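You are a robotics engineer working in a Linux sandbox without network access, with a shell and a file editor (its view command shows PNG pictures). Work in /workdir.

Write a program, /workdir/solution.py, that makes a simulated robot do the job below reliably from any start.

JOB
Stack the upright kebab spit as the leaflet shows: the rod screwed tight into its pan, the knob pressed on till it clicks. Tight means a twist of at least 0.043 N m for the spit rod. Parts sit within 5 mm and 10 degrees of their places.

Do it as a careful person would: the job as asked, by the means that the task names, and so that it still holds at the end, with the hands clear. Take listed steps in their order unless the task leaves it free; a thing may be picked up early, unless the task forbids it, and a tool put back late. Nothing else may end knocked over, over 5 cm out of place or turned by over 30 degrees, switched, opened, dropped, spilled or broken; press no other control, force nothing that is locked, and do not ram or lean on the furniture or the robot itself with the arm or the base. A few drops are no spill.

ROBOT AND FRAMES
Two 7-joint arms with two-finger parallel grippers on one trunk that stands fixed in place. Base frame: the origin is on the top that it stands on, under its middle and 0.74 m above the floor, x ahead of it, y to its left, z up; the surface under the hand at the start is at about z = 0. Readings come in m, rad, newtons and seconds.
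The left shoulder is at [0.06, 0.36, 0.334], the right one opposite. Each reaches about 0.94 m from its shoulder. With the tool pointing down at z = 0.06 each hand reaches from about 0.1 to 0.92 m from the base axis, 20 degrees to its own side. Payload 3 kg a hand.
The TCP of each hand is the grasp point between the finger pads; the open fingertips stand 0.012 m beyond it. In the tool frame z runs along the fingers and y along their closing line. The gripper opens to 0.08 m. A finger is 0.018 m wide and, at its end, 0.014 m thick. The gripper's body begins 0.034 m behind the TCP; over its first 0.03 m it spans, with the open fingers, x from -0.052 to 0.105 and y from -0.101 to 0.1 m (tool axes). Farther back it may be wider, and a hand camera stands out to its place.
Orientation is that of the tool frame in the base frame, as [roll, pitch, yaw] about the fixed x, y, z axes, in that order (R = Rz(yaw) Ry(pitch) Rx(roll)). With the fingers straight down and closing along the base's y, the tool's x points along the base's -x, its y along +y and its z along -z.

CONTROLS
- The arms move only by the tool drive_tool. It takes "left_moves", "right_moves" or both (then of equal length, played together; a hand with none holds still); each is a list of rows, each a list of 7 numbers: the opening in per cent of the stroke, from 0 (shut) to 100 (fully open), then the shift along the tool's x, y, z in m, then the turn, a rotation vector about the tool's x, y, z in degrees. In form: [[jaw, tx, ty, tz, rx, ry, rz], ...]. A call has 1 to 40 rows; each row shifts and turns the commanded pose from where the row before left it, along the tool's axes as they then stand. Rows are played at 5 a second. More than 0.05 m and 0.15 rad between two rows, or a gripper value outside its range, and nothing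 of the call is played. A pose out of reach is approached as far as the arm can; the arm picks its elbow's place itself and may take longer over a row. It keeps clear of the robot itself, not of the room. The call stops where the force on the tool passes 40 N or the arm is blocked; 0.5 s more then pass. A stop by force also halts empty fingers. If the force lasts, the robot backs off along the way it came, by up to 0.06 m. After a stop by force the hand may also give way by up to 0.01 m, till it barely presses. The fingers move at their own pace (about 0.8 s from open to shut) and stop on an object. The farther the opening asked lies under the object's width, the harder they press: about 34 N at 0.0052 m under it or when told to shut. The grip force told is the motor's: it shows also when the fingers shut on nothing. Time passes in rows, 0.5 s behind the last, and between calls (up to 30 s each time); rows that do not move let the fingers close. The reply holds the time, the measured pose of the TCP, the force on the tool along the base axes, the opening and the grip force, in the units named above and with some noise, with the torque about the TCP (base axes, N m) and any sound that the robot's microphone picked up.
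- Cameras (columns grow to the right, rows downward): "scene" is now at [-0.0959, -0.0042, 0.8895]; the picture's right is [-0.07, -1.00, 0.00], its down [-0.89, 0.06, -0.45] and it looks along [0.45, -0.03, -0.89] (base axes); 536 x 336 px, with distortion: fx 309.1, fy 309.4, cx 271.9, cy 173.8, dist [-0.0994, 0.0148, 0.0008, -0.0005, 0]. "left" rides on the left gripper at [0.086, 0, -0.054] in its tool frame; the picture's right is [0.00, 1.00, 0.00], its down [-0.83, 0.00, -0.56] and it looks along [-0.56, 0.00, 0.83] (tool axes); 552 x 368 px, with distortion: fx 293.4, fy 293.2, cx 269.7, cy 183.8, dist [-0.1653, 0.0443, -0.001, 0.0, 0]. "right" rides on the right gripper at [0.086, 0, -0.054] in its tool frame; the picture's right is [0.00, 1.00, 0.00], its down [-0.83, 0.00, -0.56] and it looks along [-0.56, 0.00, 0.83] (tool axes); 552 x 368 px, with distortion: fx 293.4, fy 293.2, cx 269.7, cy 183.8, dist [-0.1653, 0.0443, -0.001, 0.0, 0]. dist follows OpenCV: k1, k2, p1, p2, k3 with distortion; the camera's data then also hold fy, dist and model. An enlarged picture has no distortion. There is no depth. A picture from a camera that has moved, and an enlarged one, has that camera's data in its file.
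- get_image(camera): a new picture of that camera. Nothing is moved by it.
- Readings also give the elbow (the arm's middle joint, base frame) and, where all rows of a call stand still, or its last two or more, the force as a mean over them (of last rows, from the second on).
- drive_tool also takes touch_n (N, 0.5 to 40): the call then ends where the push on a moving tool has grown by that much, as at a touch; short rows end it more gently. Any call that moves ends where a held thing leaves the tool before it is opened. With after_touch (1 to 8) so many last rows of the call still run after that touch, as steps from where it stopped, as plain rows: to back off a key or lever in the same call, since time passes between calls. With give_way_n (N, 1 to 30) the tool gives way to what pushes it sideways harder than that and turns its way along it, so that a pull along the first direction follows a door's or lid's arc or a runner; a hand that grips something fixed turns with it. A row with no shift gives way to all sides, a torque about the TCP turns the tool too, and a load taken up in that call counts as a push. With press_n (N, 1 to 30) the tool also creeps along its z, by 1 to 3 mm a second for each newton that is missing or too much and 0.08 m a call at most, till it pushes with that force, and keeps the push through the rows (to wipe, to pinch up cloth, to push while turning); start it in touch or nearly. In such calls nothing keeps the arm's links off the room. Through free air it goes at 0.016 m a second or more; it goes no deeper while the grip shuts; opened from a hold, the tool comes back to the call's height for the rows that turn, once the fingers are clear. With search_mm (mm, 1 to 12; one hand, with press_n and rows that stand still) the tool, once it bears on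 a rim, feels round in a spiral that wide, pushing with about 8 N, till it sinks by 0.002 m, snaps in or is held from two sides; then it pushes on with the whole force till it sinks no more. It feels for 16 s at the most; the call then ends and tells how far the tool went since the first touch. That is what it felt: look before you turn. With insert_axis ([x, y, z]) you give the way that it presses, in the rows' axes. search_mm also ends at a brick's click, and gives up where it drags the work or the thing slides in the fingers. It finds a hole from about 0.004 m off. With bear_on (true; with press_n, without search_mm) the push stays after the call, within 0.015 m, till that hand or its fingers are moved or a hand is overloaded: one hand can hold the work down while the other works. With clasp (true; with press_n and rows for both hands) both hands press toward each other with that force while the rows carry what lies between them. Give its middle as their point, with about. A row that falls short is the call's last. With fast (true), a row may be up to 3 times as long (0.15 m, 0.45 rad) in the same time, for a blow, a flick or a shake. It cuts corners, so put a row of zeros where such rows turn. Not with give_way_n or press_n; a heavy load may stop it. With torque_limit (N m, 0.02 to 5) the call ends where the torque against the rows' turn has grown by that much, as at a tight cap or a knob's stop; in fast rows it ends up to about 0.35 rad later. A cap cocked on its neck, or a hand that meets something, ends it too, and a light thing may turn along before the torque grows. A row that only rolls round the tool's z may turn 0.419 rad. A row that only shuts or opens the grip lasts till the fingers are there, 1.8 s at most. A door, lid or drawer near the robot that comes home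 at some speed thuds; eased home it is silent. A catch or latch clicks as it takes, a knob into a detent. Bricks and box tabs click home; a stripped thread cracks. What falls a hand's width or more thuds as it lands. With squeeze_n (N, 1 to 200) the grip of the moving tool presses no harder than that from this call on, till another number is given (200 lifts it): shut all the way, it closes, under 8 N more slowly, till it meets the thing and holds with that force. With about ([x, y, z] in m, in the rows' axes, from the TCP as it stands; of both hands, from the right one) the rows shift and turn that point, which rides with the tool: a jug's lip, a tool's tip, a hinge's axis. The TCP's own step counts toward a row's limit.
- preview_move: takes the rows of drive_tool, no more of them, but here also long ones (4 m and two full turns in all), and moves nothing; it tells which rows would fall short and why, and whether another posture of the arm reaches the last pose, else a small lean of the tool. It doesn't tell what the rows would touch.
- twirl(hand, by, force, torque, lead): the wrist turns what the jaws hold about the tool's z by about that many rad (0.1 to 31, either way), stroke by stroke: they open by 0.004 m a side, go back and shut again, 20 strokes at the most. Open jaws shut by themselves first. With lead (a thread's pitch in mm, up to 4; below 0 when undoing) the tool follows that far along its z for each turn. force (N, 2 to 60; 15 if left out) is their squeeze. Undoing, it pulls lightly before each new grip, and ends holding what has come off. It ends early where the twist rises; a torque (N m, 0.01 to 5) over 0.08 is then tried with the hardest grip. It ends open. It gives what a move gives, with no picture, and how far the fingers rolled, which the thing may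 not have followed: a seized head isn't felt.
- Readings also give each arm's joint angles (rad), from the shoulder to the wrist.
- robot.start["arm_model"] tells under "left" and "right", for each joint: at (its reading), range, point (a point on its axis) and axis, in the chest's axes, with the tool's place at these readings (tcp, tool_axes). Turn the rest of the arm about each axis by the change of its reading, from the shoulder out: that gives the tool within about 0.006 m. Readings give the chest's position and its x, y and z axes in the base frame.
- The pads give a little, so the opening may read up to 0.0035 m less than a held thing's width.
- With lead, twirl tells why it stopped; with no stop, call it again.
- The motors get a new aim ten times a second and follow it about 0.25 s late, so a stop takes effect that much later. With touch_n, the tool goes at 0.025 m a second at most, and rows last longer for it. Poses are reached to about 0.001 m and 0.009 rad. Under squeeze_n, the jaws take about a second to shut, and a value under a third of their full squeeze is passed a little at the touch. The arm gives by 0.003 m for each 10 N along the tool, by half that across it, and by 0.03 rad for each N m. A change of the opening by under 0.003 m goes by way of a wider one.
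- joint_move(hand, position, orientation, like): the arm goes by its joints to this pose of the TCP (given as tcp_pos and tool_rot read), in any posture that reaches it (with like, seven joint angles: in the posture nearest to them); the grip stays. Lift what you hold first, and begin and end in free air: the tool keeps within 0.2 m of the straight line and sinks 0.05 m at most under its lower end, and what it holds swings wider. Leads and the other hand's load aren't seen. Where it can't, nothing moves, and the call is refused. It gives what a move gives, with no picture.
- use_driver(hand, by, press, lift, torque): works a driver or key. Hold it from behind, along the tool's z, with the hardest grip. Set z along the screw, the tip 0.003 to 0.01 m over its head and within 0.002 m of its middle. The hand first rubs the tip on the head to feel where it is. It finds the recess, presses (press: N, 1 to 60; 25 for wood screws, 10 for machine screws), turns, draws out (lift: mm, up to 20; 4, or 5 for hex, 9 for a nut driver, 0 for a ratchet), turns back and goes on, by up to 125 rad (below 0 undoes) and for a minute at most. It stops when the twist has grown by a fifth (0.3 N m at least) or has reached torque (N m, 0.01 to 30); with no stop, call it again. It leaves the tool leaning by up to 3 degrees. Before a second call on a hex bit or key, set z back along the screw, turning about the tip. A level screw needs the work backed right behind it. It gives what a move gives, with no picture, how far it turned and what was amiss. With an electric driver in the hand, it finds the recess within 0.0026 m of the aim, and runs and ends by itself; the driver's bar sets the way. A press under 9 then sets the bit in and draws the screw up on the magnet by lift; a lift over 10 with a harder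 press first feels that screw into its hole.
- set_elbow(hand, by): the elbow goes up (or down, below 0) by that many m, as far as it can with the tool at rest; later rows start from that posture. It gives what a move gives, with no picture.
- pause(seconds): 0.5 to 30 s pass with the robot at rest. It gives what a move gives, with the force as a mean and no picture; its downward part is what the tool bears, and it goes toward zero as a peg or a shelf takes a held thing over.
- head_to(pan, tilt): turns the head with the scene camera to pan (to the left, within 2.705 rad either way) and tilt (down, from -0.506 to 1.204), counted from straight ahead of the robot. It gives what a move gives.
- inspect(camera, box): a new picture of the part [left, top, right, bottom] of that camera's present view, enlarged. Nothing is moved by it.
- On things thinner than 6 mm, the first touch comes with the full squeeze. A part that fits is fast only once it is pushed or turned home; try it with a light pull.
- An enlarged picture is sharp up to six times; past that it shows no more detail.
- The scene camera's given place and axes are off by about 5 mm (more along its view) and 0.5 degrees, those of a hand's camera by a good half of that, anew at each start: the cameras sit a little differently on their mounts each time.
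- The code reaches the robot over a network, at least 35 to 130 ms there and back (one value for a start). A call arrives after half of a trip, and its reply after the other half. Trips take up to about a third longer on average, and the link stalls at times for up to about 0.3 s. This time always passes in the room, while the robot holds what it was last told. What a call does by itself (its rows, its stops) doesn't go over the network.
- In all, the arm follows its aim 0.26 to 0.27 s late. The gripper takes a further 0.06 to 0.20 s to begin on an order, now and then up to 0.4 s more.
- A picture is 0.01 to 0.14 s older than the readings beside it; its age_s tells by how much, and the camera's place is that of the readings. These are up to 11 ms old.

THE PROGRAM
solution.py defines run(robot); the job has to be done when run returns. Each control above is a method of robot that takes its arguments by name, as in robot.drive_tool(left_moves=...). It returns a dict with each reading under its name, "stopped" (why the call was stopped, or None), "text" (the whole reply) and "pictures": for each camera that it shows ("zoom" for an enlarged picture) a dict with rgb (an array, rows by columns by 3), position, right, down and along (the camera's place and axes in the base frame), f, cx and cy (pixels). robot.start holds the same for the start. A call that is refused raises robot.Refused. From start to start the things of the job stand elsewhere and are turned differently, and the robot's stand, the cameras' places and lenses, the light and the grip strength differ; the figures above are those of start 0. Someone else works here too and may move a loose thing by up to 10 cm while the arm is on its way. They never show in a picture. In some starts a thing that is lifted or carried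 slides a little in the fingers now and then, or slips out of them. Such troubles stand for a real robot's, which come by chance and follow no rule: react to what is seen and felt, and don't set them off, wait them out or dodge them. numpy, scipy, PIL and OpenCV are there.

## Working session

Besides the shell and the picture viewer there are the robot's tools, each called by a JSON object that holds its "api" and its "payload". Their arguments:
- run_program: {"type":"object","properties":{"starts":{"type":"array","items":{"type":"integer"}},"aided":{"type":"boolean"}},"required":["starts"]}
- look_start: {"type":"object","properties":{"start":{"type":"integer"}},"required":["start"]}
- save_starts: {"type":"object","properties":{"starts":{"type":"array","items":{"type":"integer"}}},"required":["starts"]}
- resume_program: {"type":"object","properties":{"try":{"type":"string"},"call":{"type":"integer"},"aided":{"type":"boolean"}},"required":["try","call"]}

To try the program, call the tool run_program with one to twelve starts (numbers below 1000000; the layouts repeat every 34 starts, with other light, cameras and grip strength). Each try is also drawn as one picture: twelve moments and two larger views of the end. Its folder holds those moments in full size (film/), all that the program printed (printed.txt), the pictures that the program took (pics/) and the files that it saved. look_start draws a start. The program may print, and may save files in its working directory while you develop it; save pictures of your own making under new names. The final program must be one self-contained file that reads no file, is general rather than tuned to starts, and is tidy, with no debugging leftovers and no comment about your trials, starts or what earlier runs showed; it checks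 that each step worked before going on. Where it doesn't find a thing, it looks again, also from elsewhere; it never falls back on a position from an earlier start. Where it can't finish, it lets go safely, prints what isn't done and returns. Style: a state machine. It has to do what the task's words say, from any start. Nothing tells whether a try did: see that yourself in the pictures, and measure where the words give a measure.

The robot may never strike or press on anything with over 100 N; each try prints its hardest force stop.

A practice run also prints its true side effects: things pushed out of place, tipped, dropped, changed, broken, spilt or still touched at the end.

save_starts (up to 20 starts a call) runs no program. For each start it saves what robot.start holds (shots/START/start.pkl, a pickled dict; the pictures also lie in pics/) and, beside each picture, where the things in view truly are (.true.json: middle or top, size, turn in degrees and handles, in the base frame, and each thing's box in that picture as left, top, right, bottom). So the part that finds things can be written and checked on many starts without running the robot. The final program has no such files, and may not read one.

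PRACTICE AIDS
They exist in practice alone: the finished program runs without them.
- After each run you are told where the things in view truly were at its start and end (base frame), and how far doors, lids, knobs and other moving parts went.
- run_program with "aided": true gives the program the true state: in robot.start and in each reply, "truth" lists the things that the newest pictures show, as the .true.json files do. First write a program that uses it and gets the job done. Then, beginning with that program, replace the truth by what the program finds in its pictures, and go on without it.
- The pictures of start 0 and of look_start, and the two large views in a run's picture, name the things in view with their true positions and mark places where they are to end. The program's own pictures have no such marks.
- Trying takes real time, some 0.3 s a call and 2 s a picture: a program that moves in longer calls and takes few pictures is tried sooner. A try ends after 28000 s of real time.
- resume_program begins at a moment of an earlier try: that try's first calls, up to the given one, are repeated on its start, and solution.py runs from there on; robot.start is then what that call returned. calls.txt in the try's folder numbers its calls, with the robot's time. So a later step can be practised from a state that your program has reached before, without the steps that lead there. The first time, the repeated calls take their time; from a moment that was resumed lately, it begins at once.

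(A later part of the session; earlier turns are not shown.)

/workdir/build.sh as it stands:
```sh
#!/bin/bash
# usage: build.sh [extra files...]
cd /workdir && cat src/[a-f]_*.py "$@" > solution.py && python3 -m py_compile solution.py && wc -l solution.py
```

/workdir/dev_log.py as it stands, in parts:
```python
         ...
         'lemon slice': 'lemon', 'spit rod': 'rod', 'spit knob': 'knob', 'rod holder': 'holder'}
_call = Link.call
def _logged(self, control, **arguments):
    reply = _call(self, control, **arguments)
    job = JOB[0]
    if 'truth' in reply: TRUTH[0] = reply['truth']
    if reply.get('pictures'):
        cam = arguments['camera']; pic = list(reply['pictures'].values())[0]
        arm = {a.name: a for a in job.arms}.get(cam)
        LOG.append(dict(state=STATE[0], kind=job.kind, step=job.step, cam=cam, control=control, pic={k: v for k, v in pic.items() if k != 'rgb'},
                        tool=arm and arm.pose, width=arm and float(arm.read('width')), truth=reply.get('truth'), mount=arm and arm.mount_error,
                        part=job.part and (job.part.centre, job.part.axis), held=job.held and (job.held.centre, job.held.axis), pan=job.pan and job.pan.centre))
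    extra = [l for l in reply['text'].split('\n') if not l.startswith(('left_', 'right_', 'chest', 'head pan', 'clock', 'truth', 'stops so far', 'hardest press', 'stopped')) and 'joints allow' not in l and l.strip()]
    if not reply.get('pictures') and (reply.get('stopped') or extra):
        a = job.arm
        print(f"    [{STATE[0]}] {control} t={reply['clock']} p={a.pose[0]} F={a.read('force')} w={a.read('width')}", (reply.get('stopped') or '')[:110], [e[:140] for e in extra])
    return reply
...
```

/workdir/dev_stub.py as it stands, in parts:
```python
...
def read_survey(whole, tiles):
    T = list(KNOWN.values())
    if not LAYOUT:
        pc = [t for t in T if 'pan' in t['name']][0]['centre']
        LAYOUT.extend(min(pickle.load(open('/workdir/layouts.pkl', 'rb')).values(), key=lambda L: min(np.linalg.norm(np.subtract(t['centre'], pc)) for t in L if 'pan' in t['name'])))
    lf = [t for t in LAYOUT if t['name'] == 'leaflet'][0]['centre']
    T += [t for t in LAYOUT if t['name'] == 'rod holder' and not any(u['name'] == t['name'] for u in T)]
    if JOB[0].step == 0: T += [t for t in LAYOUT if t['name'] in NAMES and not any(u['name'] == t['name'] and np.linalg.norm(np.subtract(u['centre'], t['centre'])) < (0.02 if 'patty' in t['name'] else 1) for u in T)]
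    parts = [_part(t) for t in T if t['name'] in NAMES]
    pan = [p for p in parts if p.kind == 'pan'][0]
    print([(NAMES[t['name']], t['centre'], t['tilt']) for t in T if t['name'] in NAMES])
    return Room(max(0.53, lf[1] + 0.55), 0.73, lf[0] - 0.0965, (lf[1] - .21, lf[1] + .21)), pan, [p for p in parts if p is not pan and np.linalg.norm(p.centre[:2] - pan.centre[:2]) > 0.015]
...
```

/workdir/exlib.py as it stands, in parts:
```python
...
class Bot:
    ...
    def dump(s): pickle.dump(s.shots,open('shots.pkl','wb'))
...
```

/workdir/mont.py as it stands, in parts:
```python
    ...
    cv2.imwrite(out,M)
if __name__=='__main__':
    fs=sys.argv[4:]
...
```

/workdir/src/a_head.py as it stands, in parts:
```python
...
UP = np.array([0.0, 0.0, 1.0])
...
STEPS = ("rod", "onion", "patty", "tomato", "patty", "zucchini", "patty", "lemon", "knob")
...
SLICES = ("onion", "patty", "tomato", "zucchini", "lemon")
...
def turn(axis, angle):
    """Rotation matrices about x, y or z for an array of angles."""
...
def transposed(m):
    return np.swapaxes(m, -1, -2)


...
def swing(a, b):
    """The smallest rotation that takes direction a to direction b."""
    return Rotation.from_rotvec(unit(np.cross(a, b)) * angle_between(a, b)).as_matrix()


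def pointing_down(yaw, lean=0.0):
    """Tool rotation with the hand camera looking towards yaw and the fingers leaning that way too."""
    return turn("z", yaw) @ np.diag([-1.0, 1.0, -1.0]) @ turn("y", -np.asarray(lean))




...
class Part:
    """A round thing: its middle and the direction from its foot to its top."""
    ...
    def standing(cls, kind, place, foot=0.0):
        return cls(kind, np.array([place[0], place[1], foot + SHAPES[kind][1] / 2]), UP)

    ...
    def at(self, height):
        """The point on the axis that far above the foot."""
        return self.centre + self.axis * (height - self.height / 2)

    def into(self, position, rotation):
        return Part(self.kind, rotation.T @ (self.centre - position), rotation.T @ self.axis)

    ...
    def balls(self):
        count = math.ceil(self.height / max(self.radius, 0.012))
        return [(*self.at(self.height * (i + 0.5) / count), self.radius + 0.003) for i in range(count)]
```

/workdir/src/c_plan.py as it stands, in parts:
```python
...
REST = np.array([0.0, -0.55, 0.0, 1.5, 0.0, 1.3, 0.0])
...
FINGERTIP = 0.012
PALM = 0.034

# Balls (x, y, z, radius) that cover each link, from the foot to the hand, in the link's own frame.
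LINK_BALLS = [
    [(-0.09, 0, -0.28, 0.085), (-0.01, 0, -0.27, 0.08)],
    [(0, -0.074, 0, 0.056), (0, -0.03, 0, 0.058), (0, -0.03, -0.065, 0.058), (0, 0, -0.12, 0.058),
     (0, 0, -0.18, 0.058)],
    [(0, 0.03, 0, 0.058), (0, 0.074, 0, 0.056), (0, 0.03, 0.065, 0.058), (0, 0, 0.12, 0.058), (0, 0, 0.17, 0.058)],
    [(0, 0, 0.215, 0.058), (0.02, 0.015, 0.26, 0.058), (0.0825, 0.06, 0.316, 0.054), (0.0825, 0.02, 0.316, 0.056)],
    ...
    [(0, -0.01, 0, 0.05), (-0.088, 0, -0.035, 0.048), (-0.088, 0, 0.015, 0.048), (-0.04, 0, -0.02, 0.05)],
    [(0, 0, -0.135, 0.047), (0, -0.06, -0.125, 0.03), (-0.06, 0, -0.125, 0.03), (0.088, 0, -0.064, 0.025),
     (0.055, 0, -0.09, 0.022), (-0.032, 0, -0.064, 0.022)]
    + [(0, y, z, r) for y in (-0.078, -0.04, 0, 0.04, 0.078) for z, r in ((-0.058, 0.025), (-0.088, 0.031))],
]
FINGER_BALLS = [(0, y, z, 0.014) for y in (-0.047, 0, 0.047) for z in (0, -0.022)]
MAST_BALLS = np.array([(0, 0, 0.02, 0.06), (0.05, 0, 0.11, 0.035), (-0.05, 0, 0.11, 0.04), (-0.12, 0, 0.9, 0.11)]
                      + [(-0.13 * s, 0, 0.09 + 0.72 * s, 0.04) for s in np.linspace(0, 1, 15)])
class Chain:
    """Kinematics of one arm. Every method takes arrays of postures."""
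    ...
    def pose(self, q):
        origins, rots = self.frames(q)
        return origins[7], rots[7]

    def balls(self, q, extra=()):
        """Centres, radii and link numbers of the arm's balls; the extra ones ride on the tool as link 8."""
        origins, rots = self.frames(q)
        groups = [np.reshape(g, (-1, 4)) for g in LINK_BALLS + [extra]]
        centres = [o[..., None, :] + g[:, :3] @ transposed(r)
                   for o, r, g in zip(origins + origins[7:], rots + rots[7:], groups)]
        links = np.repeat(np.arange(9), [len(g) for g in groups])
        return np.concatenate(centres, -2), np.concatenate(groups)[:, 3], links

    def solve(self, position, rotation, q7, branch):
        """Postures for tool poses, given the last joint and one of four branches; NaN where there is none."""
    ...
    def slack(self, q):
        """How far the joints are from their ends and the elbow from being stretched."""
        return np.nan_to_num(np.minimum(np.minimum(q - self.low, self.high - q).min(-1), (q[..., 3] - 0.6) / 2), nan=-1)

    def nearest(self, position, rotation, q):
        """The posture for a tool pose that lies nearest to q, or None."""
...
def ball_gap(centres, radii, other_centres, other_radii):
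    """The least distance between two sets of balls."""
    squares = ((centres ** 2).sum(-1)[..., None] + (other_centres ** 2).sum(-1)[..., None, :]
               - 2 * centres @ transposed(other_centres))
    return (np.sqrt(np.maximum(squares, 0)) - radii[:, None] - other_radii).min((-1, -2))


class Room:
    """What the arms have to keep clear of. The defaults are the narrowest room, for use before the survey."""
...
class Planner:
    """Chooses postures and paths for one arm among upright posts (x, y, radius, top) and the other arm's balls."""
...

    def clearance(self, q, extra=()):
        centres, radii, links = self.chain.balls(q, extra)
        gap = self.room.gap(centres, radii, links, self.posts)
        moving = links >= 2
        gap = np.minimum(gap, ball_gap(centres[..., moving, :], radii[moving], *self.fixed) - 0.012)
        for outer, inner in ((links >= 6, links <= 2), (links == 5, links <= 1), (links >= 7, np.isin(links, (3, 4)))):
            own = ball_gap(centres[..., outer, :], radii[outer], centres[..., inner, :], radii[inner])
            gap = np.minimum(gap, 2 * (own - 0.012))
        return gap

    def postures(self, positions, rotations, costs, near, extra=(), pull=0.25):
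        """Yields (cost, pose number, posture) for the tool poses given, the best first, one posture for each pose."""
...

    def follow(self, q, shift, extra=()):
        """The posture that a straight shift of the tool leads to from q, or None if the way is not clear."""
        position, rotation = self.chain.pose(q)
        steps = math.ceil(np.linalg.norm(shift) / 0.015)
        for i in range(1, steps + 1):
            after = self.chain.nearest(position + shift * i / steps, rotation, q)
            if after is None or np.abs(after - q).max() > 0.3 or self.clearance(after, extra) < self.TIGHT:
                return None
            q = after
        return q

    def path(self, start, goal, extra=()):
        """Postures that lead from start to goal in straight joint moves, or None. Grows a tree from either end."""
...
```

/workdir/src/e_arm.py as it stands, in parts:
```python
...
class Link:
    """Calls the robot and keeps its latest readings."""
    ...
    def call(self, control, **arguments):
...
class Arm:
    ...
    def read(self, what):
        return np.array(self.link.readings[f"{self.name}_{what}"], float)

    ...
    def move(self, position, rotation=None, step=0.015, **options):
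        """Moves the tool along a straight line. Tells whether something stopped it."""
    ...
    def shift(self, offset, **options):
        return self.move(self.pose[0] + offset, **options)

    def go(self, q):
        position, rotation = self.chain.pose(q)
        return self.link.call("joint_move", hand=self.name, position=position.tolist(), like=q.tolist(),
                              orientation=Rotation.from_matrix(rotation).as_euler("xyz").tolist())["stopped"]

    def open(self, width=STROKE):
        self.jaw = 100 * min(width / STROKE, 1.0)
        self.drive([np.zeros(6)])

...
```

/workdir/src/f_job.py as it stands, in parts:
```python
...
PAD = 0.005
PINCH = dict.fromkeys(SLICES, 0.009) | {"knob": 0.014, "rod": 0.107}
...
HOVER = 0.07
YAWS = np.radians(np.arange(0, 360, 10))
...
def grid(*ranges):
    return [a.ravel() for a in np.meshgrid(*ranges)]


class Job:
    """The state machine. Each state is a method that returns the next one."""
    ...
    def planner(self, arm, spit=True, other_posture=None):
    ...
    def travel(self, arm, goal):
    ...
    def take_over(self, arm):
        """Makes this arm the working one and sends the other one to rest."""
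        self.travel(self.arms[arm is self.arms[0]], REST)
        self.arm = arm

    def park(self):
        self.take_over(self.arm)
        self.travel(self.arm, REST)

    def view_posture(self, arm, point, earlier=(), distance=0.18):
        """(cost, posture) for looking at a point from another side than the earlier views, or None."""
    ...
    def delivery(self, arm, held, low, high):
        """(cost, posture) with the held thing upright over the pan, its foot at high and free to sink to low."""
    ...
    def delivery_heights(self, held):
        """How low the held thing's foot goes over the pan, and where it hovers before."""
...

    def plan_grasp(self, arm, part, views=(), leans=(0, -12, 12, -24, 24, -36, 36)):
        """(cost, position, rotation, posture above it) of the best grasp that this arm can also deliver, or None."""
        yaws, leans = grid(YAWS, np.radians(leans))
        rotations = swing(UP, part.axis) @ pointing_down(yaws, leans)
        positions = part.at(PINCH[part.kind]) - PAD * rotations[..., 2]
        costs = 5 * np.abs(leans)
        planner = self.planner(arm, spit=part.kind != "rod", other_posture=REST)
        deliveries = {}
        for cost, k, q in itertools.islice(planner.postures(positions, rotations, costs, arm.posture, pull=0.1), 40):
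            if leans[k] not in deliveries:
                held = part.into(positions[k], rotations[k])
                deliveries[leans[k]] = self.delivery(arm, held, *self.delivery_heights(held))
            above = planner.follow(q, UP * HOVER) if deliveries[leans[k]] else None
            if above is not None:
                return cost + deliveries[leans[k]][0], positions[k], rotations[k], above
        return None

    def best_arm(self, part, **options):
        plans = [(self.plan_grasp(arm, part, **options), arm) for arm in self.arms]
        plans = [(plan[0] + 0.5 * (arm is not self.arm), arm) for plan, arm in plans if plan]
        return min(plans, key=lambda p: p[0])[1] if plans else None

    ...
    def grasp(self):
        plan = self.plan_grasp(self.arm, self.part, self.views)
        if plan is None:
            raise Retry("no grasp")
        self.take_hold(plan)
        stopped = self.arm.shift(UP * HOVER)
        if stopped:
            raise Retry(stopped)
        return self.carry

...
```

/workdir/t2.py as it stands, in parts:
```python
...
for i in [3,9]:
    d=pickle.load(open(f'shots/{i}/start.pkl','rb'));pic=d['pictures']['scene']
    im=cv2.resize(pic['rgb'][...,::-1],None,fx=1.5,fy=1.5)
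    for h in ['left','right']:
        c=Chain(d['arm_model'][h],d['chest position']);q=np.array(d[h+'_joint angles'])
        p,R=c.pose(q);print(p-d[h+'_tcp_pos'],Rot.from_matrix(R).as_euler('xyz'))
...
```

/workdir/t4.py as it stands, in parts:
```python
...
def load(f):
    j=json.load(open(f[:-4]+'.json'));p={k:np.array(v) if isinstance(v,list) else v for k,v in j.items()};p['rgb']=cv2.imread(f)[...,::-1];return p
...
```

```bash
cd /workdir && cat > t7.py <<'E'
exec(open('t5.py').read().split("if __name__")[0])
import re
d=pickle.load(open('shots/0/start.pkl','rb'))
ch={h:Chain(d['arm_model'][h],d['chest position']) for h in ('left','right')}
L=pickle.load(open('runs/018_start0/prev.pkl','rb'))
np.set_printoptions(precision=1,suppress=True)
oc,orad,ol=ch['right'].balls(REST,FINGER_BALLS)
for ang,dy,lean,z,rad,p,R,q0,ok,t in L:
    if ok or z>0.05 and lean!=0: continue
    q=ch['left'].nearest(p,R,q0)
    m=re.search(r'would (meet [^;]*|[^;]*); short by ([\d.]+)',t)
    if q is None: print(ang,dy,lean,z,f'{rad:.2f}','noik');continue
    c,r,l=ch['left'].balls(q,FINGER_BALLS)
    f=[ball_gap(c[m_],r[m_],oc[k],orad[k]) for m_ in (l==8,l==7,(l==5)|(l==6)) for k in (ol==0,(ol==1)|(ol==2))]
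    print(ang,dy,lean,z,f'{rad:.2f}',np.array(f)*100,t.split('the arm would')[-1][6:16] if 'would meet' in t else t[40:90], 'other posture' if 'no clear' not in t else '')
E
python3 t7.py
```

```text
0.0 0 0 0.014 0.15 [ 6.9 11.9  1.5  0.4  8.6  4.5] the other  
0.0 0 0 0.08 0.15 [ 6.7  8.7  4.9  0.3 13.5  3.2] the robot' 
0.0 0 0.2 0.014 0.14 [ 6.3 11.5  3.1  1.8 10.6  6.3] the robot' 
0.0 0 0.35 0.014 0.13 [ 5.5 11.   3.2  2.9 11.6  7.5] the robot' 
0.0 0 -0.2 0.014 0.17 [ 8.4 13.2  0.4  0.4  7.   2.1] the other  
0.0 0.5 0 0.014 0.15 [ 5.2 10.7  2.4  1.5  8.6  4.5] the robot' 
0.0 0.5 0 0.08 0.15 [ 5.1  7.2  5.3  1.4 13.5  3.1] the robot' 
0.0 0.5 0.2 0.014 0.14 [ 4.7 10.3  3.4  2.4 10.3  6.7] the robot' 
0.0 0.5 0.35 0.014 0.13 [ 4.   9.9  3.3  3.1 11.1  7.8] the robot' 
0.0 0.5 -0.2 0.014 0.16 [ 5.8 11.1  1.1  1.2  6.7  1.4] the other  
0.0 -0.5 0 0.014 0.15 [ 5.3 10.7  2.4  1.5  8.6  4.5] the robot' 
0.0 -0.5 0 0.08 0.15 [ 5.1  7.2  5.3  1.4 13.5  3.2] the robot' 
0.0 -0.5 0.2 0.014 0.14 [ 4.7 10.3  3.4  2.4 10.3  5.4] the other  
0.0 -0.5 0.35 0.014 0.22 noik
0.0 -0.5 -0.2 0.014 0.17 [ 6.7 11.8  1.9  2.1  7.4  2.9] the robot' 
0.0 1.57 0 0.014 0.20 [ 7.2 12.1  2.7  4.4 12.2  8.1] the robot' 
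0.0 1.57 0 0.08 0.20 [ 7.   9.   4.7  3.4 16.8  7. ] the other  
0.0 1.57 0.2 0.014 0.20 [ 7.2 12.2  2.7  4.6 12.3  9.7] the robot' 
0.0 1.57 0.35 0.014 0.20 [ 7.2 12.2  2.9  4.9 12.4 10.6] the robot' 
0.0 1.57 -0.2 0.014 0.20 [ 7.2 12.2  2.7  4.6 12.1  6.8] the other  
0.5 0 0 0.014 0.15 [ 6.8 11.9  1.4  0.3  8.5  4.4] the robot' 
0.5 0 0 0.08 0.15 [ 6.6  8.7  4.8  0.3 13.4  2.9] the robot' 
0.5 0 0.2 0.014 0.14 [ 6.2 11.5  3.   1.8 10.5  7.3] the robot' 
0.5 0 0.35 0.014 0.13 [ 5.4 11.   3.1  2.9 11.5  9.1] the robot' 
0.5 0 -0.2 0.014 0.17 [ 8.3 13.2  0.3  0.3  6.9  2.2] the robot' 
0.5 0.5 0 0.014 0.15 [ 5.  10.7  2.4  1.5  8.5  4.4] the robot' 
0.5 0.5 0 0.08 0.15 [ 4.8  7.2  5.1  1.4 13.4  2.9] the robot' 
0.5 0.5 0.2 0.014 0.14 [ 4.5 10.3  3.3  2.4 10.1  6.9] the robot' 
0.5 0.5 0.35 0.014 0.13 [ 3.8  9.9  3.2  3.1 11.   8.6] the robot' 
0.5 0.5 -0.2 0.014 0.16 [ 5.5 11.1  1.2  1.2  6.7  2. ] the robot' 
0.5 -0.5 0 0.014 0.15 [ 5.3 10.7  2.2  1.5  8.5  4.4] the robot' 
0.5 -0.5 0 0.08 0.15 [ 5.1  7.2  5.2  1.4 13.4  2.9] the robot' 
0.5 -0.5 0.2 0.014 0.14 [ 4.8 10.3  3.2  2.4 10.2  6.9] the robot' 
0.5 -0.5 0.35 0.014 0.14 [ 5.  10.6  4.1  4.1 11.9  9.5] the robot' 
0.5 -0.5 -0.2 0.014 0.17 [ 6.7 11.8  1.7  2.1  7.3  2.7] the robot' 
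0.5 1.57 0 0.014 0.20 [ 7.  12.1  2.5  4.4 12.5  9. ] the robot' 
0.5 1.57 0 0.08 0.20 [ 6.9  9.   4.6  3.4 16.7  6.9] the robot' 
0.5 1.57 0.2 0.014 0.20 [ 7.  12.2  2.6  4.6 12.5  8.1] the robot' 
0.5 1.57 0.35 0.014 0.20 [ 7.1 12.2  2.6  4.9 12.6  8.6] the robot' 
0.5 1.57 -0.2 0.014 0.20 [ 7.1 12.2  2.7  4.6 12.6  8.9] the robot' 
1.0 0 0 0.014 0.15 [ 6.4 11.9  1.2  0.3  8.3  2. ] the robot' 
1.0 0 0 0.08 0.15 [ 6.3  8.7  4.5  0.3 13.2 -0.7] the other  
1.0 0 0.2 0.014 0.14 [ 5.9 11.5  2.7  1.8 10.2  5.2] the robot' 
1.0 0 0.35 0.014 0.13 [ 5.1 11.   2.7  2.9 11.2  7.8] the robot' 
1.0 0 -0.2 0.014 0.17 [ 8.  13.2  0.   0.3  6.7  0.6] the robot' 
1.0 0.5 0 0.014 0.15 [ 4.6 10.7  2.3  1.5  8.3  2. ] the robot' 
1.0 0.5 0 0.08 0.15 [ 4.4  7.2  4.7  1.4 13.2 -0.7] the other  
1.0 0.5 0.2 0.014 0.14 [ 4.  10.3  3.   2.4  9.8  4.3] the robot' 
1.0 0.5 0.35 0.014 0.14 [ 4.3 10.6  3.8  4.  11.5  7.3] the robot' 
1.0 0.5 -0.2 0.014 0.16 [ 5.1 11.1  1.1  1.2  6.5  1.4] the robot' 
1.0 -0.5 0 0.014 0.15 [ 5.1 10.7  1.9  1.5  8.3  2. ] the robot' 
1.0 -0.5 0 0.08 0.15 [ 4.9  7.2  4.9  1.4 13.2 -0.7] the other  
1.0 -0.5 0.2 0.014 0.14 [ 4.6 10.3  2.9  2.4 10.   5.5] the robot' 
1.0 -0.5 0.35 0.014 0.13 [ 3.9  9.9  2.8  3.  10.9  8.2] the robot' 
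1.0 -0.5 -0.2 0.014 0.18 [ 7.5 12.6  2.1  3.   7.8  0.9] the robot' 
1.0 1.57 0 0.014 0.20 [ 6.7 12.1  2.2  4.4 12.2  5.9] the robot' 
1.0 1.57 0 0.08 0.20 [ 6.6  9.   4.3  3.4 16.5  4. ] the robot' 
1.0 1.57 0.2 0.014 0.20 [ 6.7 12.2  2.2  4.6 12.1  5.7] the robot' 
1.0 1.57 0.35 0.014 0.20 [ 6.7 12.2  2.2  4.9 12.2  6.8] the robot' 
1.0 1.57 -0.2 0.014 0.20 [ 6.8 12.2  2.4  4.6 12.4  7.9] the robot' 
```

```bash
cd /workdir && cat > t6.py <<'E'
exec(open('t5.py').read().split("if __name__")[0])
d=pickle.load(open('shots/0/start.pkl','rb'))
ch={h:Chain(d['arm_model'][h],d['chest position']) for h in ('left','right')}
L=pickle.load(open('runs/017_start0/legs.pkl','rb'))
rows=[]
for h,q0,q,res,oq,qa in L:
    o='left' if h=='right' else 'right'
    c,r,l=ch[h].balls(q,FINGER_BALLS)
    def col(s): return np.hypot(np.hypot(*(c-s)[:,:2].T),np.maximum(c[:,2]-0.3,0))-r-0.1
    g=col(ch[o].shoulder);g2=col(ch[h].shoulder)
    gm=[ball_gap(c[m],r[m],MAST_BALLS[:,:3],MAST_BALLS[:,3]) for m in (l>=7,(l>=3)&(l<=6))]
    f=[g[l==8].min(),g[l==7].min(),g[(l==5)|(l==6)].min(),g2[l>=5].min()]
    rows.append((res=='ok',min(f),h[0],np.array(f)*100,np.array(gm)*100,np.abs(qa-q).max()))
np.set_printoptions(precision=1,suppress=True)
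for r in sorted(rows,key=lambda r:r[1]):
    if r[1]<0.022 or not r[0] or r[4].min()<3.3: print('ok ' if r[0] else 'NO ',r[2],r[3],r[4],f'{r[5]:.2f}' if r[0] else '')
E
python3 t6.py
```

```text
NO  l [-0.6 -2.4  2.6 32.9] [21.8 15.2] 
NO  l [ 5.1 -2.3 -0.9 38.8] [32.6  3.7] 
NO  l [ 5.2 -2.  -1.2 38.6] [32.3  2.5] 
NO  l [ 1.4 -1.9  2.8 37.3] [28.8  8.3] 
NO  l [ 3.1 -1.8  4.3 27.8] [15.7  9.5] 
NO  r [ 1.9 -1.5  2.8 33.8] [28.  19.3] 
ok  r [ 4.5 -1.3  2.8 29.1] [15.7  7.7] 0.01
ok  r [ 5.5 -1.3  6.6 27.6] [18.2 16.7] 0.03
ok  r [ 3.8 -1.   4.4 32.7] [26.7 18.5] 0.01
ok  r [ 7.4  2.6 -0.9 39.3] [35.3  9.7] 0.05
NO  r [ 2.7 -0.9  5.2 25.7] [6.2 3.4] 
NO  r [ 4.1 -0.8  4.6 32.5] [18.3 19.1] 
ok  r [ 7.2 -0.7  6.9 20.7] [10.   3.6] 0.00
NO  r [ 7.9 -0.7  5.9 21.6] [6.9 4.2] 
NO  l [ 2.8 -0.5  3.3 37.5] [29.8  7.3] 
ok  r [ 7.  -0.5  8.9 20.9] [7.9 5.2] 0.05
NO  r [ 3.9 -0.2  5.9 29.5] [20.8 12.7] 
NO  l [ 1.6 -0.2  3.  35.6] [25.9  9. ] 
NO  l [ 4.3 -0.1  4.7 35.8] [25.1 14.5] 
NO  l [ 4.2 -0.   6.1 25.3] [8.1 7.1] 
ok  r [ 4.8  0.   0.3 36.4] [30.  19.5] 0.05
ok  l [ 4.4  0.   6.7 31.8] [18.3 10.2] 0.02
ok  r [ 3.6  0.1  5.4 27.1] [10.3  5.5] 0.01
ok  l [ 9.4  0.1  5.7 37.5] [29.6  7.1] 0.00
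ok  r [ 3.5  0.2  5.3 33. ] [28.2 20.4] 0.01
ok  r [ 5.2  0.2  1.7 36.1] [31.1 20.2] 0.04
ok  l [ 4.3  0.3  4.4 26.2] [ 8.8 10. ] 0.05
NO  l [ 9.   0.3  8.6 25.1] [2.7 3.2] 
ok  l [ 5.2  0.4  4.  39.2] [31.9  6.7] 0.02
ok  l [ 5.6  0.5  5.6 29.7] [18.2 10.3] 0.05
NO  l [ 4.2  0.7  2.7 37.5] [26.3  9.4] 
ok  l [ 5.3  0.8  7.  32.4] [18.3 10.2] 0.02
ok  r [ 4.6  1.2  6.5 31.2] [26.  17.1] 0.04
ok  r [ 8.5  1.3  3.4 26.5] [11.9  7.5] 0.01
ok  l [11.2  1.3  5.1 38.3] [30.3  6. ] 0.02
ok  r [ 8.2  1.3  4.1 35.7] [26.5 16.8] 0.01
ok  l [ 5.8  1.4  7.7 25.2] [ 9.9 11.9] 0.02
ok  r [ 4.   1.4  5.8 25.4] [5.8 3.6] 0.00
ok  r [ 9.   1.5  6.2 31.3] [19.9 16.5] 0.03
ok  r [ 6.4  1.6  6.8 22.7] [4.8 4.3] 0.03
ok  r [ 5.3  1.6  5.5 33.6] [29.4 21.1] 0.00
ok  r [ 5.4  1.8  4.1 26.4] [13.8  5.6] 0.05
ok  r [ 6.9  1.9  7.4 24.1] [8.3 7.7] 0.01
ok  r [ 6.5  1.9  5.1 27.9] [11.4 10.5] 0.01
ok  r [ 9.4  2.1  5.5 32.3] [20.  14.8] 0.00
NO  l [ 6.5  3.2 10.  23.1] [2.4 2.6] 
ok  l [23.2 18.3 24.2 11.6] [2.7 8.9] 0.17
ok  l [22.8 12.5 17.2 21.5] [ 2.7 14.1] 0.02
ok  l [17.6 12.6 18.5 18.8] [ 2.8 11.1] 0.01
```

```bash
cd /workdir && cat > ex10.py <<'E'


def run(robot):
    import pickle
    job=Job(robot);job.room=Room(0.53,0.73,0.52,(-.25,.17));job.park()
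    job.things=[Part.standing('holder',(0.411,0.33)),Part.standing('rod',(0.411,0.33),0.006)]
    out=[]
    arm=job.arms[0];job.take_over(arm)
    for ang in (0.0,-0.6,-1.1,0.5):
        d=np.array([np.cos(ang),np.sin(ang),0]);base=np.zeros(3)
        for dy in (0,1.57,3.14):
            yaw=ang+np.pi+dy
            R=pointing_down(np.array([yaw]),np.array([0.0]))
            r=next(job.planner(arm).postures((base+d*0.23+UP*0.12)[None],R,[0],arm.posture,FINGER_BALLS),None)
            if r is None or abs(r[2][4])>2: print('skip',ang,dy);continue
            try: job.travel(arm,r[2])
            except Retry as e: print('refused',ang,dy);continue
            p0,R0=arm.pose
            for lean in (0,0.3):
              for z in (0.014,0.08,0.16):
                for rad in np.arange(0.22,0.05,-0.01):
                    p=base+d*rad+UP*z;R=pointing_down(yaw,lean)
                    t=robot.preview_move(left_moves=[[100.0,*map(float,R0.T@(p-p0)),*map(float,np.degrees(Rotation.from_matrix(R0.T@R).as_rotvec()))]])['text']
                    ok='every row' in t
                    out.append((ang,dy,lean,z,rad,p,R,arm.posture,ok,t))
                    if not ok: break
    pickle.dump(out,open('prev.pkl','wb'))
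E
./build.sh ex10.py; cat > t7.py <<'E'
exec(open('t5.py').read().split("if __name__")[0])
d=pickle.load(open('shots/0/start.pkl','rb'))
ch={h:Chain(d['arm_model'][h],d['chest position']) for h in ('left','right')}
L=pickle.load(open('runs/019_start0/prev.pkl','rb'))
np.set_printoptions(precision=1,suppress=True)
last=None
for ang,dy,lean,z,rad,p,R,q0,ok,t in L:
    if ok: continue
    q=ch['left'].nearest(p,R,q0)
    if (ang,dy,lean)!=last: print();print(ang,dy,lean,end=': ');last=(ang,dy,lean)
    if q is None or 'would meet' not in t: print(f'{rad:.2f} lim',end=' | ');continue
    c,r,l=ch['left'].balls(q,FINGER_BALLS)
    f=[ball_gap(c[m],r[m],MAST_BALLS[:,:3],MAST_BALLS[:,3]) for m in (l==8,l==7,(l>=3)&(l<=6))]
    print(f'{rad:.2f}',np.array(f)*100,end=' | ')
E
```

```text
822 solution.py
```

{"api": "run_program", "payload": {"starts": [0], "aided": true}}

```text
start 0: the program ran to its end; ended at 68 s after 472 calls; force stops 0; side effects: none; picture: runs/019_start0/film.png
truly, at the start (base frame, m): spit drip pan middle [0.264, -0.046, 0.01], turned 101.0 degrees; onion slice middle [0.494, -0.321, 0.007], turned -35.0 degrees; kefta patty middle [0.222, 0.302, 0.009], turned 115.0 degrees; tomato slice middle [0.236, -0.327, 0.014], turned -103.0 degrees; kefta patty middle [0.456, 0.171, 0.017], turned -129.0 degrees; zucchini slice middle [0.365, -0.398, 0.007], turned 1.0 degrees; kefta patty middle [0.428, 0.024, 0.009], turned 38.0 degrees; lemon slice middle [0.367, -0.321, 0.014], turned -180.0 degrees; spit rod middle [0.411, 0.33, 0.075], turned -111.0 degrees; spit knob middle [0.423, -0.142, 0.015], turned -31.0 degrees; leaflet middle [0.619, -0.04, 0.133], turned -90.0 degrees; rod holder middle [0.411, 0.33, 0.02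], turned -111.0 degrees; meat board middle [0.35, 0.169, 0.004], turned -102.0 degrees
truly, at the end (base frame, m): onion slice middle [0.494, -0.321, 0.007], turned -35.0 degrees; kefta patty middle [0.222, 0.302, 0.009], turned 115.0 degrees; tomato slice middle [0.236, -0.327, 0.014], turned -103.0 degrees; kefta patty middle [0.456, 0.171, 0.017], turned -129.0 degrees; zucchini slice middle [0.365, -0.398, 0.007], turned 1.0 degrees; kefta patty middle [0.428, 0.024, 0.009], turned 38.0 degrees; lemon slice middle [0.367, -0.321, 0.014], turned -180.0 degrees; spit rod middle [0.411, 0.33, 0.075], turned -111.0 degrees; vegetable board middle [0.32, -0.282, 0.004], turned -85.0 degrees; meat board middle [0.35, 0.169, 0.004], turned -102.0 degrees; lamb kebab middle [0.335, -0.489, 0.017], turned -2.0 degrees; second left window handle middle [0.779, -0.465, 0.637], turned to 0.0 degrees (shut 0.0, open 90.0); leaflet middle [0.619, -0.04, 0.133], turned -90.0 degrees; second left window sash middle [0.853, -0.211, 0.775], turned to 0.0 degrees (shut 0.0, open 80.0); lamb kebab middle [0.335, -0.542, 0.017], turned -1.0 degrees
truly, parts that move: second left window sash turns from 0 (shut) to 80 (open) degrees: 0 at the start, 0 to 0 on the way, 0 at the end; window sash turns from 0 (shut) to 80 (open) degrees: 0 at the start, 0 to 0 on the way, 0 at the end; second left window handle turns from 0 (shut) to 90 (open) degrees: 0 at the start, 0 to 0 on the way, 0 at the end
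skip -1.1 0
skip -1.1 1.57
skip -1.1 3.14
skip 0.5 0
skip 0.5 1.57
skip 0.5 3.14
```

```bash
cd /workdir && python3 t7.py
```

```text
0.0 0 0: 0.08 [ 0.6 -4.1  1.1] | 0.06 [-3.6 -4.8  0.4] | 
0.0 0 0.3: 0.06 [-1.4 -3.2  2.7] | 
0.0 1.57 0: 0.14 [ 1.9 -5.2  4.9] | 0.11 [-3.4 -2.7  5.3] | 0.09 [ 0.1 -3.1  4.9] | 
0.0 1.57 0.3: 0.14 [ 1.9 -3.5  5.5] | 0.11 [-3.2 -2.4  6.2] | 0.09 [ 0.1 -2.3  5.9] | 
0.0 3.14 0: 0.14 [ 6.6 -2.8  4.9] | 0.11 [ 1.2 -3.4  5.3] | 0.10 [ 2.2 -2.1  4.1] | 
0.0 3.14 0.3: 0.17 [ 8.7 -1.2  1.9] | 0.13 lim | 0.12 [ 3.7 -2.9  1.6] | 
-0.6 0 0: 0.08 [ 0.6 -4.2  0.8] | 0.06 [-2.1 -4.8  0.1] | 
-0.6 0 0.3: 0.06 [-1.4 -2.1  1.1] | 
-0.6 1.57 0: 0.14 [ 1.9 -3.   2.8] | 0.11 [-1.3 -2.5  2.7] | 0.10 [ 1.  -2.3  2.9] | 
-0.6 1.57 0.3: 0.14 [ 1.9 -4.2  3.8] | 0.11 [-1.7 -3.1  5.2] | 0.09 [ 0.  -2.   2.3] | 
-0.6 3.14 0: 0.14 [ 6.6 -1.6  1.7] | 0.12 [ 3.2 -2.5  2.5] | 0.10 [ 3.  -2.2  3. ] | 
-0.6 3.14 0.3: 0.17 [ 9.  -1.2 -0.6] | 0.13 [ 3.6 -2.8  0.2] | 0.12 [ 4.6 -3.1  1.2] | 
```

```bash
cd /workdir
python3 - <<'E'
s=open('src/c_plan.py').read()
s=s.replace('''        for outer, inner in (''','''        for side, first_link in ((1, 5), (-1, 3)):
            offset = centres - self.chain.shoulder * [1, side, 1]
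            to_column = np.hypot(np.hypot(offset[..., 0], offset[..., 1]), np.maximum(offset[..., 2] + 0.03, 0))
            gap = np.minimum(gap, (to_column - radii - COLUMN)[..., links >= first_link].min(-1))
        for outer, inner in (''')
s=s.replace("PALM = 0.034\n","PALM = 0.034\nCOLUMN = 0.103\n")
open('src/c_plan.py','w').write(s)
E
cat > t5.py <<'E'
import pickle,json,time,sys,glob
for f in sorted(glob.glob('src/[a-f]_*.py')): exec(open(f).read())
np.set_printoptions(precision=2,suppress=True,linewidth=170)
NAMES = {'spit drip pan': 'pan', 'onion slice': 'onion', 'kefta patty': 'patty', 'tomato slice': 'tomato', 'zucchini slice': 'zucchini','lemon slice': 'lemon', 'spit rod': 'rod', 'spit knob': 'knob', 'rod holder': 'holder'}
LAY=pickle.load(open('layouts.pkl','rb'))
class Fake:
    def __init__(s,i): s.start=pickle.load(open(f'shots/{i}/start.pkl','rb'))
def fakejob(i):
    job=Job(Fake(i));T=LAY[i];lf=[t for t in T if t['name']=='leaflet'][0]['centre']
    job.room=Room(max(0.53,lf[1]+0.55),0.73,lf[0]-0.0965,(lf[1]-.21,lf[1]+.21))
    P=[Part(NAMES[t['name']],np.array(t['centre']),UP) for t in T if t['name'] in NAMES]
    job.pan=[p for p in P if p.kind=='pan'][0];job.things=[p for p in P if p.kind!='pan']
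    for h in('left','right'): job.link.readings[h+'_joint angles']=REST
    return job
if __name__=='__main__':
  for i in map(int,sys.argv[1:]) if sys.argv[1:] else range(20):
    job=fakejob(i);out=[];P=job.things
    for p in P:
        if p.kind=='holder':continue
        job.things=[o for o in P if o is not p and (o.kind!='rod')];job.rod_in_pan=p.kind!='rod';job.step=STEPS.index(p.kind)
        res=[(job.plan_grasp(a,p),a) for a in job.arms];res=[(r,a) for r,a in res if r]
        if not res: out.append(f'{p.kind}{p.centre[:2]} NONE');continue
        r,a=min(res,key=lambda r:r[0][0]);path=job.planner(a).path(REST,r[3],FINGER_BALLS)
        v=job.view_posture(a,p.centre)
        if r[0]>5 or path is None or v is None: out.append(f'{p.kind}{p.centre[:2]} {a.name[0]} c{r[0]:.1f} l{np.degrees(np.arcsin(r[2][2,0])):.0f} q5 {r[3][4]:.1f} path{path and len(path)} v{v and round(v[0],1)}')
    print(i,*out,sep=' | ')
E
time python3 t5.py
```

```text
0
1
2
3
4
5 | onion[ 0.03 -0.22] NONE
6
7 | zucchini[ 0.2  -0.34] NONE
8
9
10
11
12 | onion[ 0.13 -0.01] NONE
13 | tomato[ 0.15 -0.22] l c5.3 l-12 q5 -0.0 path3 v1.7
14
15
16
17 | lemon[ 0.18 -0.29] NONE
18
19
real	4m52.180s
user	3m52.937s
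sys	0m57.985s
```

```bash
cd /workdir && python3 - <<'E'
s=open('src/c_plan.py').read()
a=s.index('    def clearance(self');b=s.index('    def follow(self')
s=s[:a]+'''    def gap(self, centres, radii, links):
        """The least distance from balls of this arm to the room, the mast, the other arm and both arms' columns."""
        moving = links >= 2
        gaps = [self.room.gap(centres, radii, links, self.posts),
                ball_gap(centres[..., moving, :], radii[moving], *self.fixed) - 0.012]
        for side, first_link in ((1, 5), (-1, 3)):
            offset = centres - self.chain.shoulder * [1, side, 1]
            to_column = np.hypot(np.hypot(offset[..., 0], offset[..., 1]), np.maximum(offset[..., 2] + 0.03, 0))
            gaps.append((to_column - radii - COLUMN)[..., links >= first_link].min(-1))
        return np.min(gaps, 0)

    def clearance(self, q, extra=()):
        centres, radii, links = self.chain.balls(q, extra)
        gap = self.gap(centres, radii, links)
        for outer, inner in ((links >= 6, links <= 2), (links == 5, links <= 1), (links >= 7, np.isin(links, (3, 4)))):
            own = ball_gap(centres[..., outer, :], radii[outer], centres[..., inner, :], radii[inner])
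            gap = np.minimum(gap, 2 * (own - 0.012))
        return gap

    def postures(self, positions, rotations, costs, near, extra=(), pull=0.25):
        """Yields (cost, pose number, posture) for the tool poses given, the best first, one posture for each pose."""
        hand = np.array(LINK_BALLS[7] + list(extra))
        room = self.gap(positions[:, None] + hand[:, :3] @ transposed(rotations), hand[:, 3], np.full(len(hand), 7))
        number = np.flatnonzero((room > self.TIGHT) & np.isfinite(costs))
        q7 = np.arange(self.chain.low[6] + 0.1, self.chain.high[6] - 0.1, 0.1)
        q = self.chain.solve(positions[number, None, None], rotations[number, None, None], q7[:, None], np.arange(4))
        number, q = np.repeat(number, 4 * len(q7)), q.reshape(-1, 7)
        usable = self.chain.slack(q) > 0.06
        q, number = q[usable], number[usable]
        cost = (costs[number] + 0.1 / self.chain.slack(q) + 0.35 * q[:, 4] ** 2 + 0.2 * q[:, 2] ** 2
                + pull * np.linalg.norm(q - near, axis=1))
        order = np.argsort(cost + 0.02 / np.minimum(room[number], 0.06))
        seen = set()
        for first in range(0, len(order), 1000):
            batch = order[first:first + 1000]
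            gap = self.clearance(q[batch], extra)
            batch, gap = batch[gap > self.TIGHT], gap[gap > self.TIGHT]
            total = cost[batch] + 0.02 / np.minimum(gap, 0.06)
            for i in np.argsort(total):
                if number[batch[i]] not in seen:
                    seen.add(number[batch[i]])
                    yield total[i], number[batch[i]], q[batch[i]]

'''+s[b:]
open('src/c_plan.py','w').write(s)
s=open('src/f_job.py').read()
a=s.index('    def plan_grasp(self');b=s.index('    def best_arm(self')
s=s[:a]+'''    def plan_grasp(self, arm, part, views=(), leans=(0, -9, 9, -18, 18, -27, 27, -38)):
        """(cost, position, rotation, posture above it) of the best grasp that this arm can also deliver, or None."""
        yaws, leans, offsets = grid(YAWS, np.radians(leans), (0, -0.011, 0.011) if part.kind in SLICES else (0.0,))
        frames = swing(UP, part.axis) @ pointing_down(yaws)
        rotations = frames @ turn("y", -leans)
        positions = part.at(PINCH[part.kind]) + offsets[:, None] * frames[..., 0] - PAD * rotations[..., 2]
        costs = 5 * np.abs(leans) + 200 * np.abs(offsets)
        planner = self.planner(arm, spit=part.kind != "rod", other_posture=REST)
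        deliveries = {}
        for cost, k, q in itertools.islice(planner.postures(positions, rotations, costs, arm.posture, pull=0.1), 40):
            if leans[k] not in deliveries:
                held = part.into(positions[k], rotations[k])
                deliveries[leans[k]] = self.delivery(arm, held, *self.delivery_heights(held))
            for way in (UP,) if part.kind == "rod" else (-rotations[k, :, 2], UP):
                above = planner.follow(q, way * HOVER) if deliveries[leans[k]] else None
                if above is not None:
                    return cost + deliveries[leans[k]][0], positions[k], rotations[k], above
        return None

'''+s[b:]
s=s.replace('''        stopped = self.arm.shift(UP * HOVER)
''','''        stopped = self.arm.move(self.arm.chain.pose(plan[3])[0])
''')
open('src/f_job.py','w').write(s)
E
sed -i 's/r\[0\]>5 or/r[0]>4 or/' t5.py; export OMP_NUM_THREADS=1; time python3 t5.py 5 7 12 13 17 3 8 16
```

```text
5 | onion[ 0.03 -0.22] l c7.9 l-18 q5 -0.3 path3 v2.2
7 | zucchini[ 0.2  -0.34] NONE
12 | onion[ 0.13 -0.01] r c6.1 l-18 q5 0.1 path3 v2.1
13 | tomato[ 0.15 -0.22] l c5.2 l-18 q5 0.0 path2 v1.7
17 | lemon[ 0.18 -0.29] NONE
3 | patty[0.62 0.28] l c4.9 l27 q5 1.0 path4 v1.7
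8 | patty[0.28 0.44] l c4.7 l-9 q5 2.3 path3 v3.2
16
real	1m21.747s
user	1m13.789s
sys	0m7.757s
```

```bash
cd /workdir && cat > t8.py <<'E'
exec(open('t5.py').read().split("if __name__")[0])
np.set_printoptions(precision=3)
for i,kind in((7,'zucchini'),(17,'lemon')):
    job=fakejob(i);part=[p for p in job.things if p.kind==kind][0];job.things=[o for o in job.things if o is not part and o.kind!='rod'];job.rod_in_pan=True
    print(part.centre,[(o.kind,o.centre[:2]) for o in job.things if np.linalg.norm(o.centre-part.centre)<0.2])
    yaws, leans, offsets = grid(YAWS, np.radians((0, -9, 9, -18, 18, -27, 27, -38)), (0, -0.011, 0.011))
    frames = pointing_down(yaws);rotations = frames @ turn("y", -leans)
    positions = part.at(PINCH[part.kind]) + offsets[:, None] * frames[..., 0] - PAD * rotations[..., 2]
    for arm in job.arms:
        pl=job.planner(arm,other_posture=REST);hand=np.array(LINK_BALLS[7])
        g=pl.gap(positions[:, None] + hand[:, :3] @ transposed(rotations), hand[:, 3], np.full(len(hand), 7))
        k=np.argsort(-g)[:5];print(arm.name,[(round(np.degrees(yaws[j])),round(np.degrees(leans[j])),offsets[j],g[j].round(3)) for j in k])
        for c,k,q in itertools.islice(pl.postures(positions,rotations,5*abs(leans),REST),3):
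            held = part.into(positions[k], rotations[k])
            print('  ',c,np.degrees([yaws[k],leans[k]]),q,pl.follow(q,-rotations[k,:,2]*.07) is not None,job.delivery(arm, held, *job.delivery_heights(held)) is not None)
E
python3 t8.py
```

```text
[ 0.196 -0.337  0.007] [('tomato', array([ 0.257, -0.235])), ('lemon', array([ 0.303, -0.356]))]
left [(230, 18, np.float64(0.011), np.float64(0.0)), (150, 18, np.float64(0.011), np.float64(0.0)), (60, -38, np.float64(-0.011), np.float64(0.0)), (320, -38, np.float64(-0.011), np.float64(0.0)), (220, 18, np.float64(0.011), np.float64(-0.0))]
right [(230, 18, np.float64(0.011), np.float64(0.0)), (150, 18, np.float64(0.011), np.float64(0.0)), (60, -38, np.float64(-0.011), np.float64(0.0)), (320, -38, np.float64(-0.011), np.float64(0.0)), (220, 18, np.float64(0.011), np.float64(-0.0))]
[ 0.18  -0.29   0.006] [('onion', array([ 0.275, -0.149])), ('tomato', array([ 0.344, -0.351])), ('knob', array([ 0.136, -0.13 ]))]
left [(170, 18, np.float64(0.011), np.float64(0.002)), (250, 18, np.float64(0.011), np.float64(0.002)), (340, -38, np.float64(-0.011), np.float64(0.001)), (80, -38, np.float64(-0.011), np.float64(0.001)), (180, 18, np.float64(0.011), np.float64(0.001))]
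right [(170, 18, np.float64(0.011), np.float64(0.002)), (250, 18, np.float64(0.011), np.float64(0.002)), (340, -38, np.float64(-0.011), np.float64(0.001)), (80, -38, np.float64(-0.011), np.float64(0.001)), (180, 18, np.float64(0.011), np.float64(0.001))]
```

```bash
cd /workdir && python3 - <<'E'
s=open('src/c_plan.py').read()
s=s.replace('''    [(0, 0, -0.135, 0.047), (0, -0.06, -0.125, 0.03), (-0.06, 0, -0.125, 0.03), (0.088, 0, -0.064, 0.025),
     (0.055, 0, -0.09, 0.022), (-0.032, 0, -0.064, 0.022)]
''','''    [(0, 0, -0.135, 0.047), (0.088, 0, -0.064, 0.025), (0.055, 0, -0.09, 0.022), (-0.032, 0, -0.064, 0.022)]
''')
s=s.replace("FINGER_BALLS = ","FLANGE_BALLS = [(0, -0.06, -0.125, 0.03), (-0.06, 0, -0.125, 0.03)]\nFINGER_BALLS = ")
s=s.replace("LINK_BALLS + [extra]]","LINK_BALLS + [FLANGE_BALLS + list(extra)]]")
s=s.replace("[..., links >= first_link].min(-1))","[..., (links >= first_link) & (links < 8)].min(-1))")
s=s.replace('''        hand = np.array(LINK_BALLS[7] + list(extra))
        room = self.gap(positions[:, None] + hand[:, :3] @ transposed(rotations), hand[:, 3], np.full(len(hand), 7))
''','''        hand = np.array(LINK_BALLS[7] + FLANGE_BALLS + list(extra))
        links = np.where(np.arange(len(hand)) < len(LINK_BALLS[7]), 7, 8)
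        room = self.gap(positions[:, None] + hand[:, :3] @ transposed(rotations), hand[:, 3], links)
''')
open('src/c_plan.py','w').write(s)
E
export OMP_NUM_THREADS=1; time python3 t5.py 5 7 12 17
```

```text
5 | onion[ 0.03 -0.22] l c5.3 l-18 q5 -0.4 path3 v1.9
7 | zucchini[ 0.2  -0.34] l c7.3 l-18 q5 0.1 path2 v1.9
12 | onion[ 0.13 -0.01] r c6.1 l-18 q5 0.1 path3 v2.1
17 | lemon[ 0.18 -0.29] l c6.0 l-18 q5 -0.0 path2 v1.8
real	0m35.313s
user	0m31.684s
sys	0m3.602s
```

```bash
cd /workdir && python3 - <<'E'
s=open('src/e_arm.py').read()
a=s.index('    def go(self, q)');b=s.index('    def open(self')
s=s[:a]+'''    def go(self, q, splits=3):
        """Moves by the joints. Where the robot refuses, goes by halves, and drives the last short stretch."""
        position, rotation = self.chain.pose(q)
        try:
            return self.link.call("joint_move", hand=self.name, position=position.tolist(), like=q.tolist(),
                                  orientation=Rotation.from_matrix(rotation).as_euler("xyz").tolist())["stopped"]
        except Retry:
            if np.abs(q - self.posture).max() < 0.4:
                return self.move(position, rotation)
            if not splits:
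                raise
        return self.go((q + self.posture) / 2, splits - 1) or self.go(q, splits - 1)

'''+s[b:]
open('src/e_arm.py','w').write(s)
s=open('dev_log.py').read()
s=s.replace("_call = Link.call\n","""_out = open('log.txt', 'w'); _print = print
def print(*a, **k):
    _print(*a, **k, file=_out, flush=True)
    if a and isinstance(a[0], str) and (a[0].startswith(('Not done', 'The spit')) or a[0].split(':')[0] in STEPS): _print(a[0][:90])
_call = Link.call
""")
s=s.replace("    reply = _call(self, control, **arguments)\n","""    try: reply = _call(self, control, **arguments)
    except Retry as e:
        print('    REFUSED', STATE[0], e, arguments.get('position')); raise
""")
open('dev_log.py','w').write(s)
E
echo "TROUBLES_PER_STEP = 2" >> dev_stub.py; ./build.sh dev_log.py dev_stub.py
```

```text
896 solution.py
```

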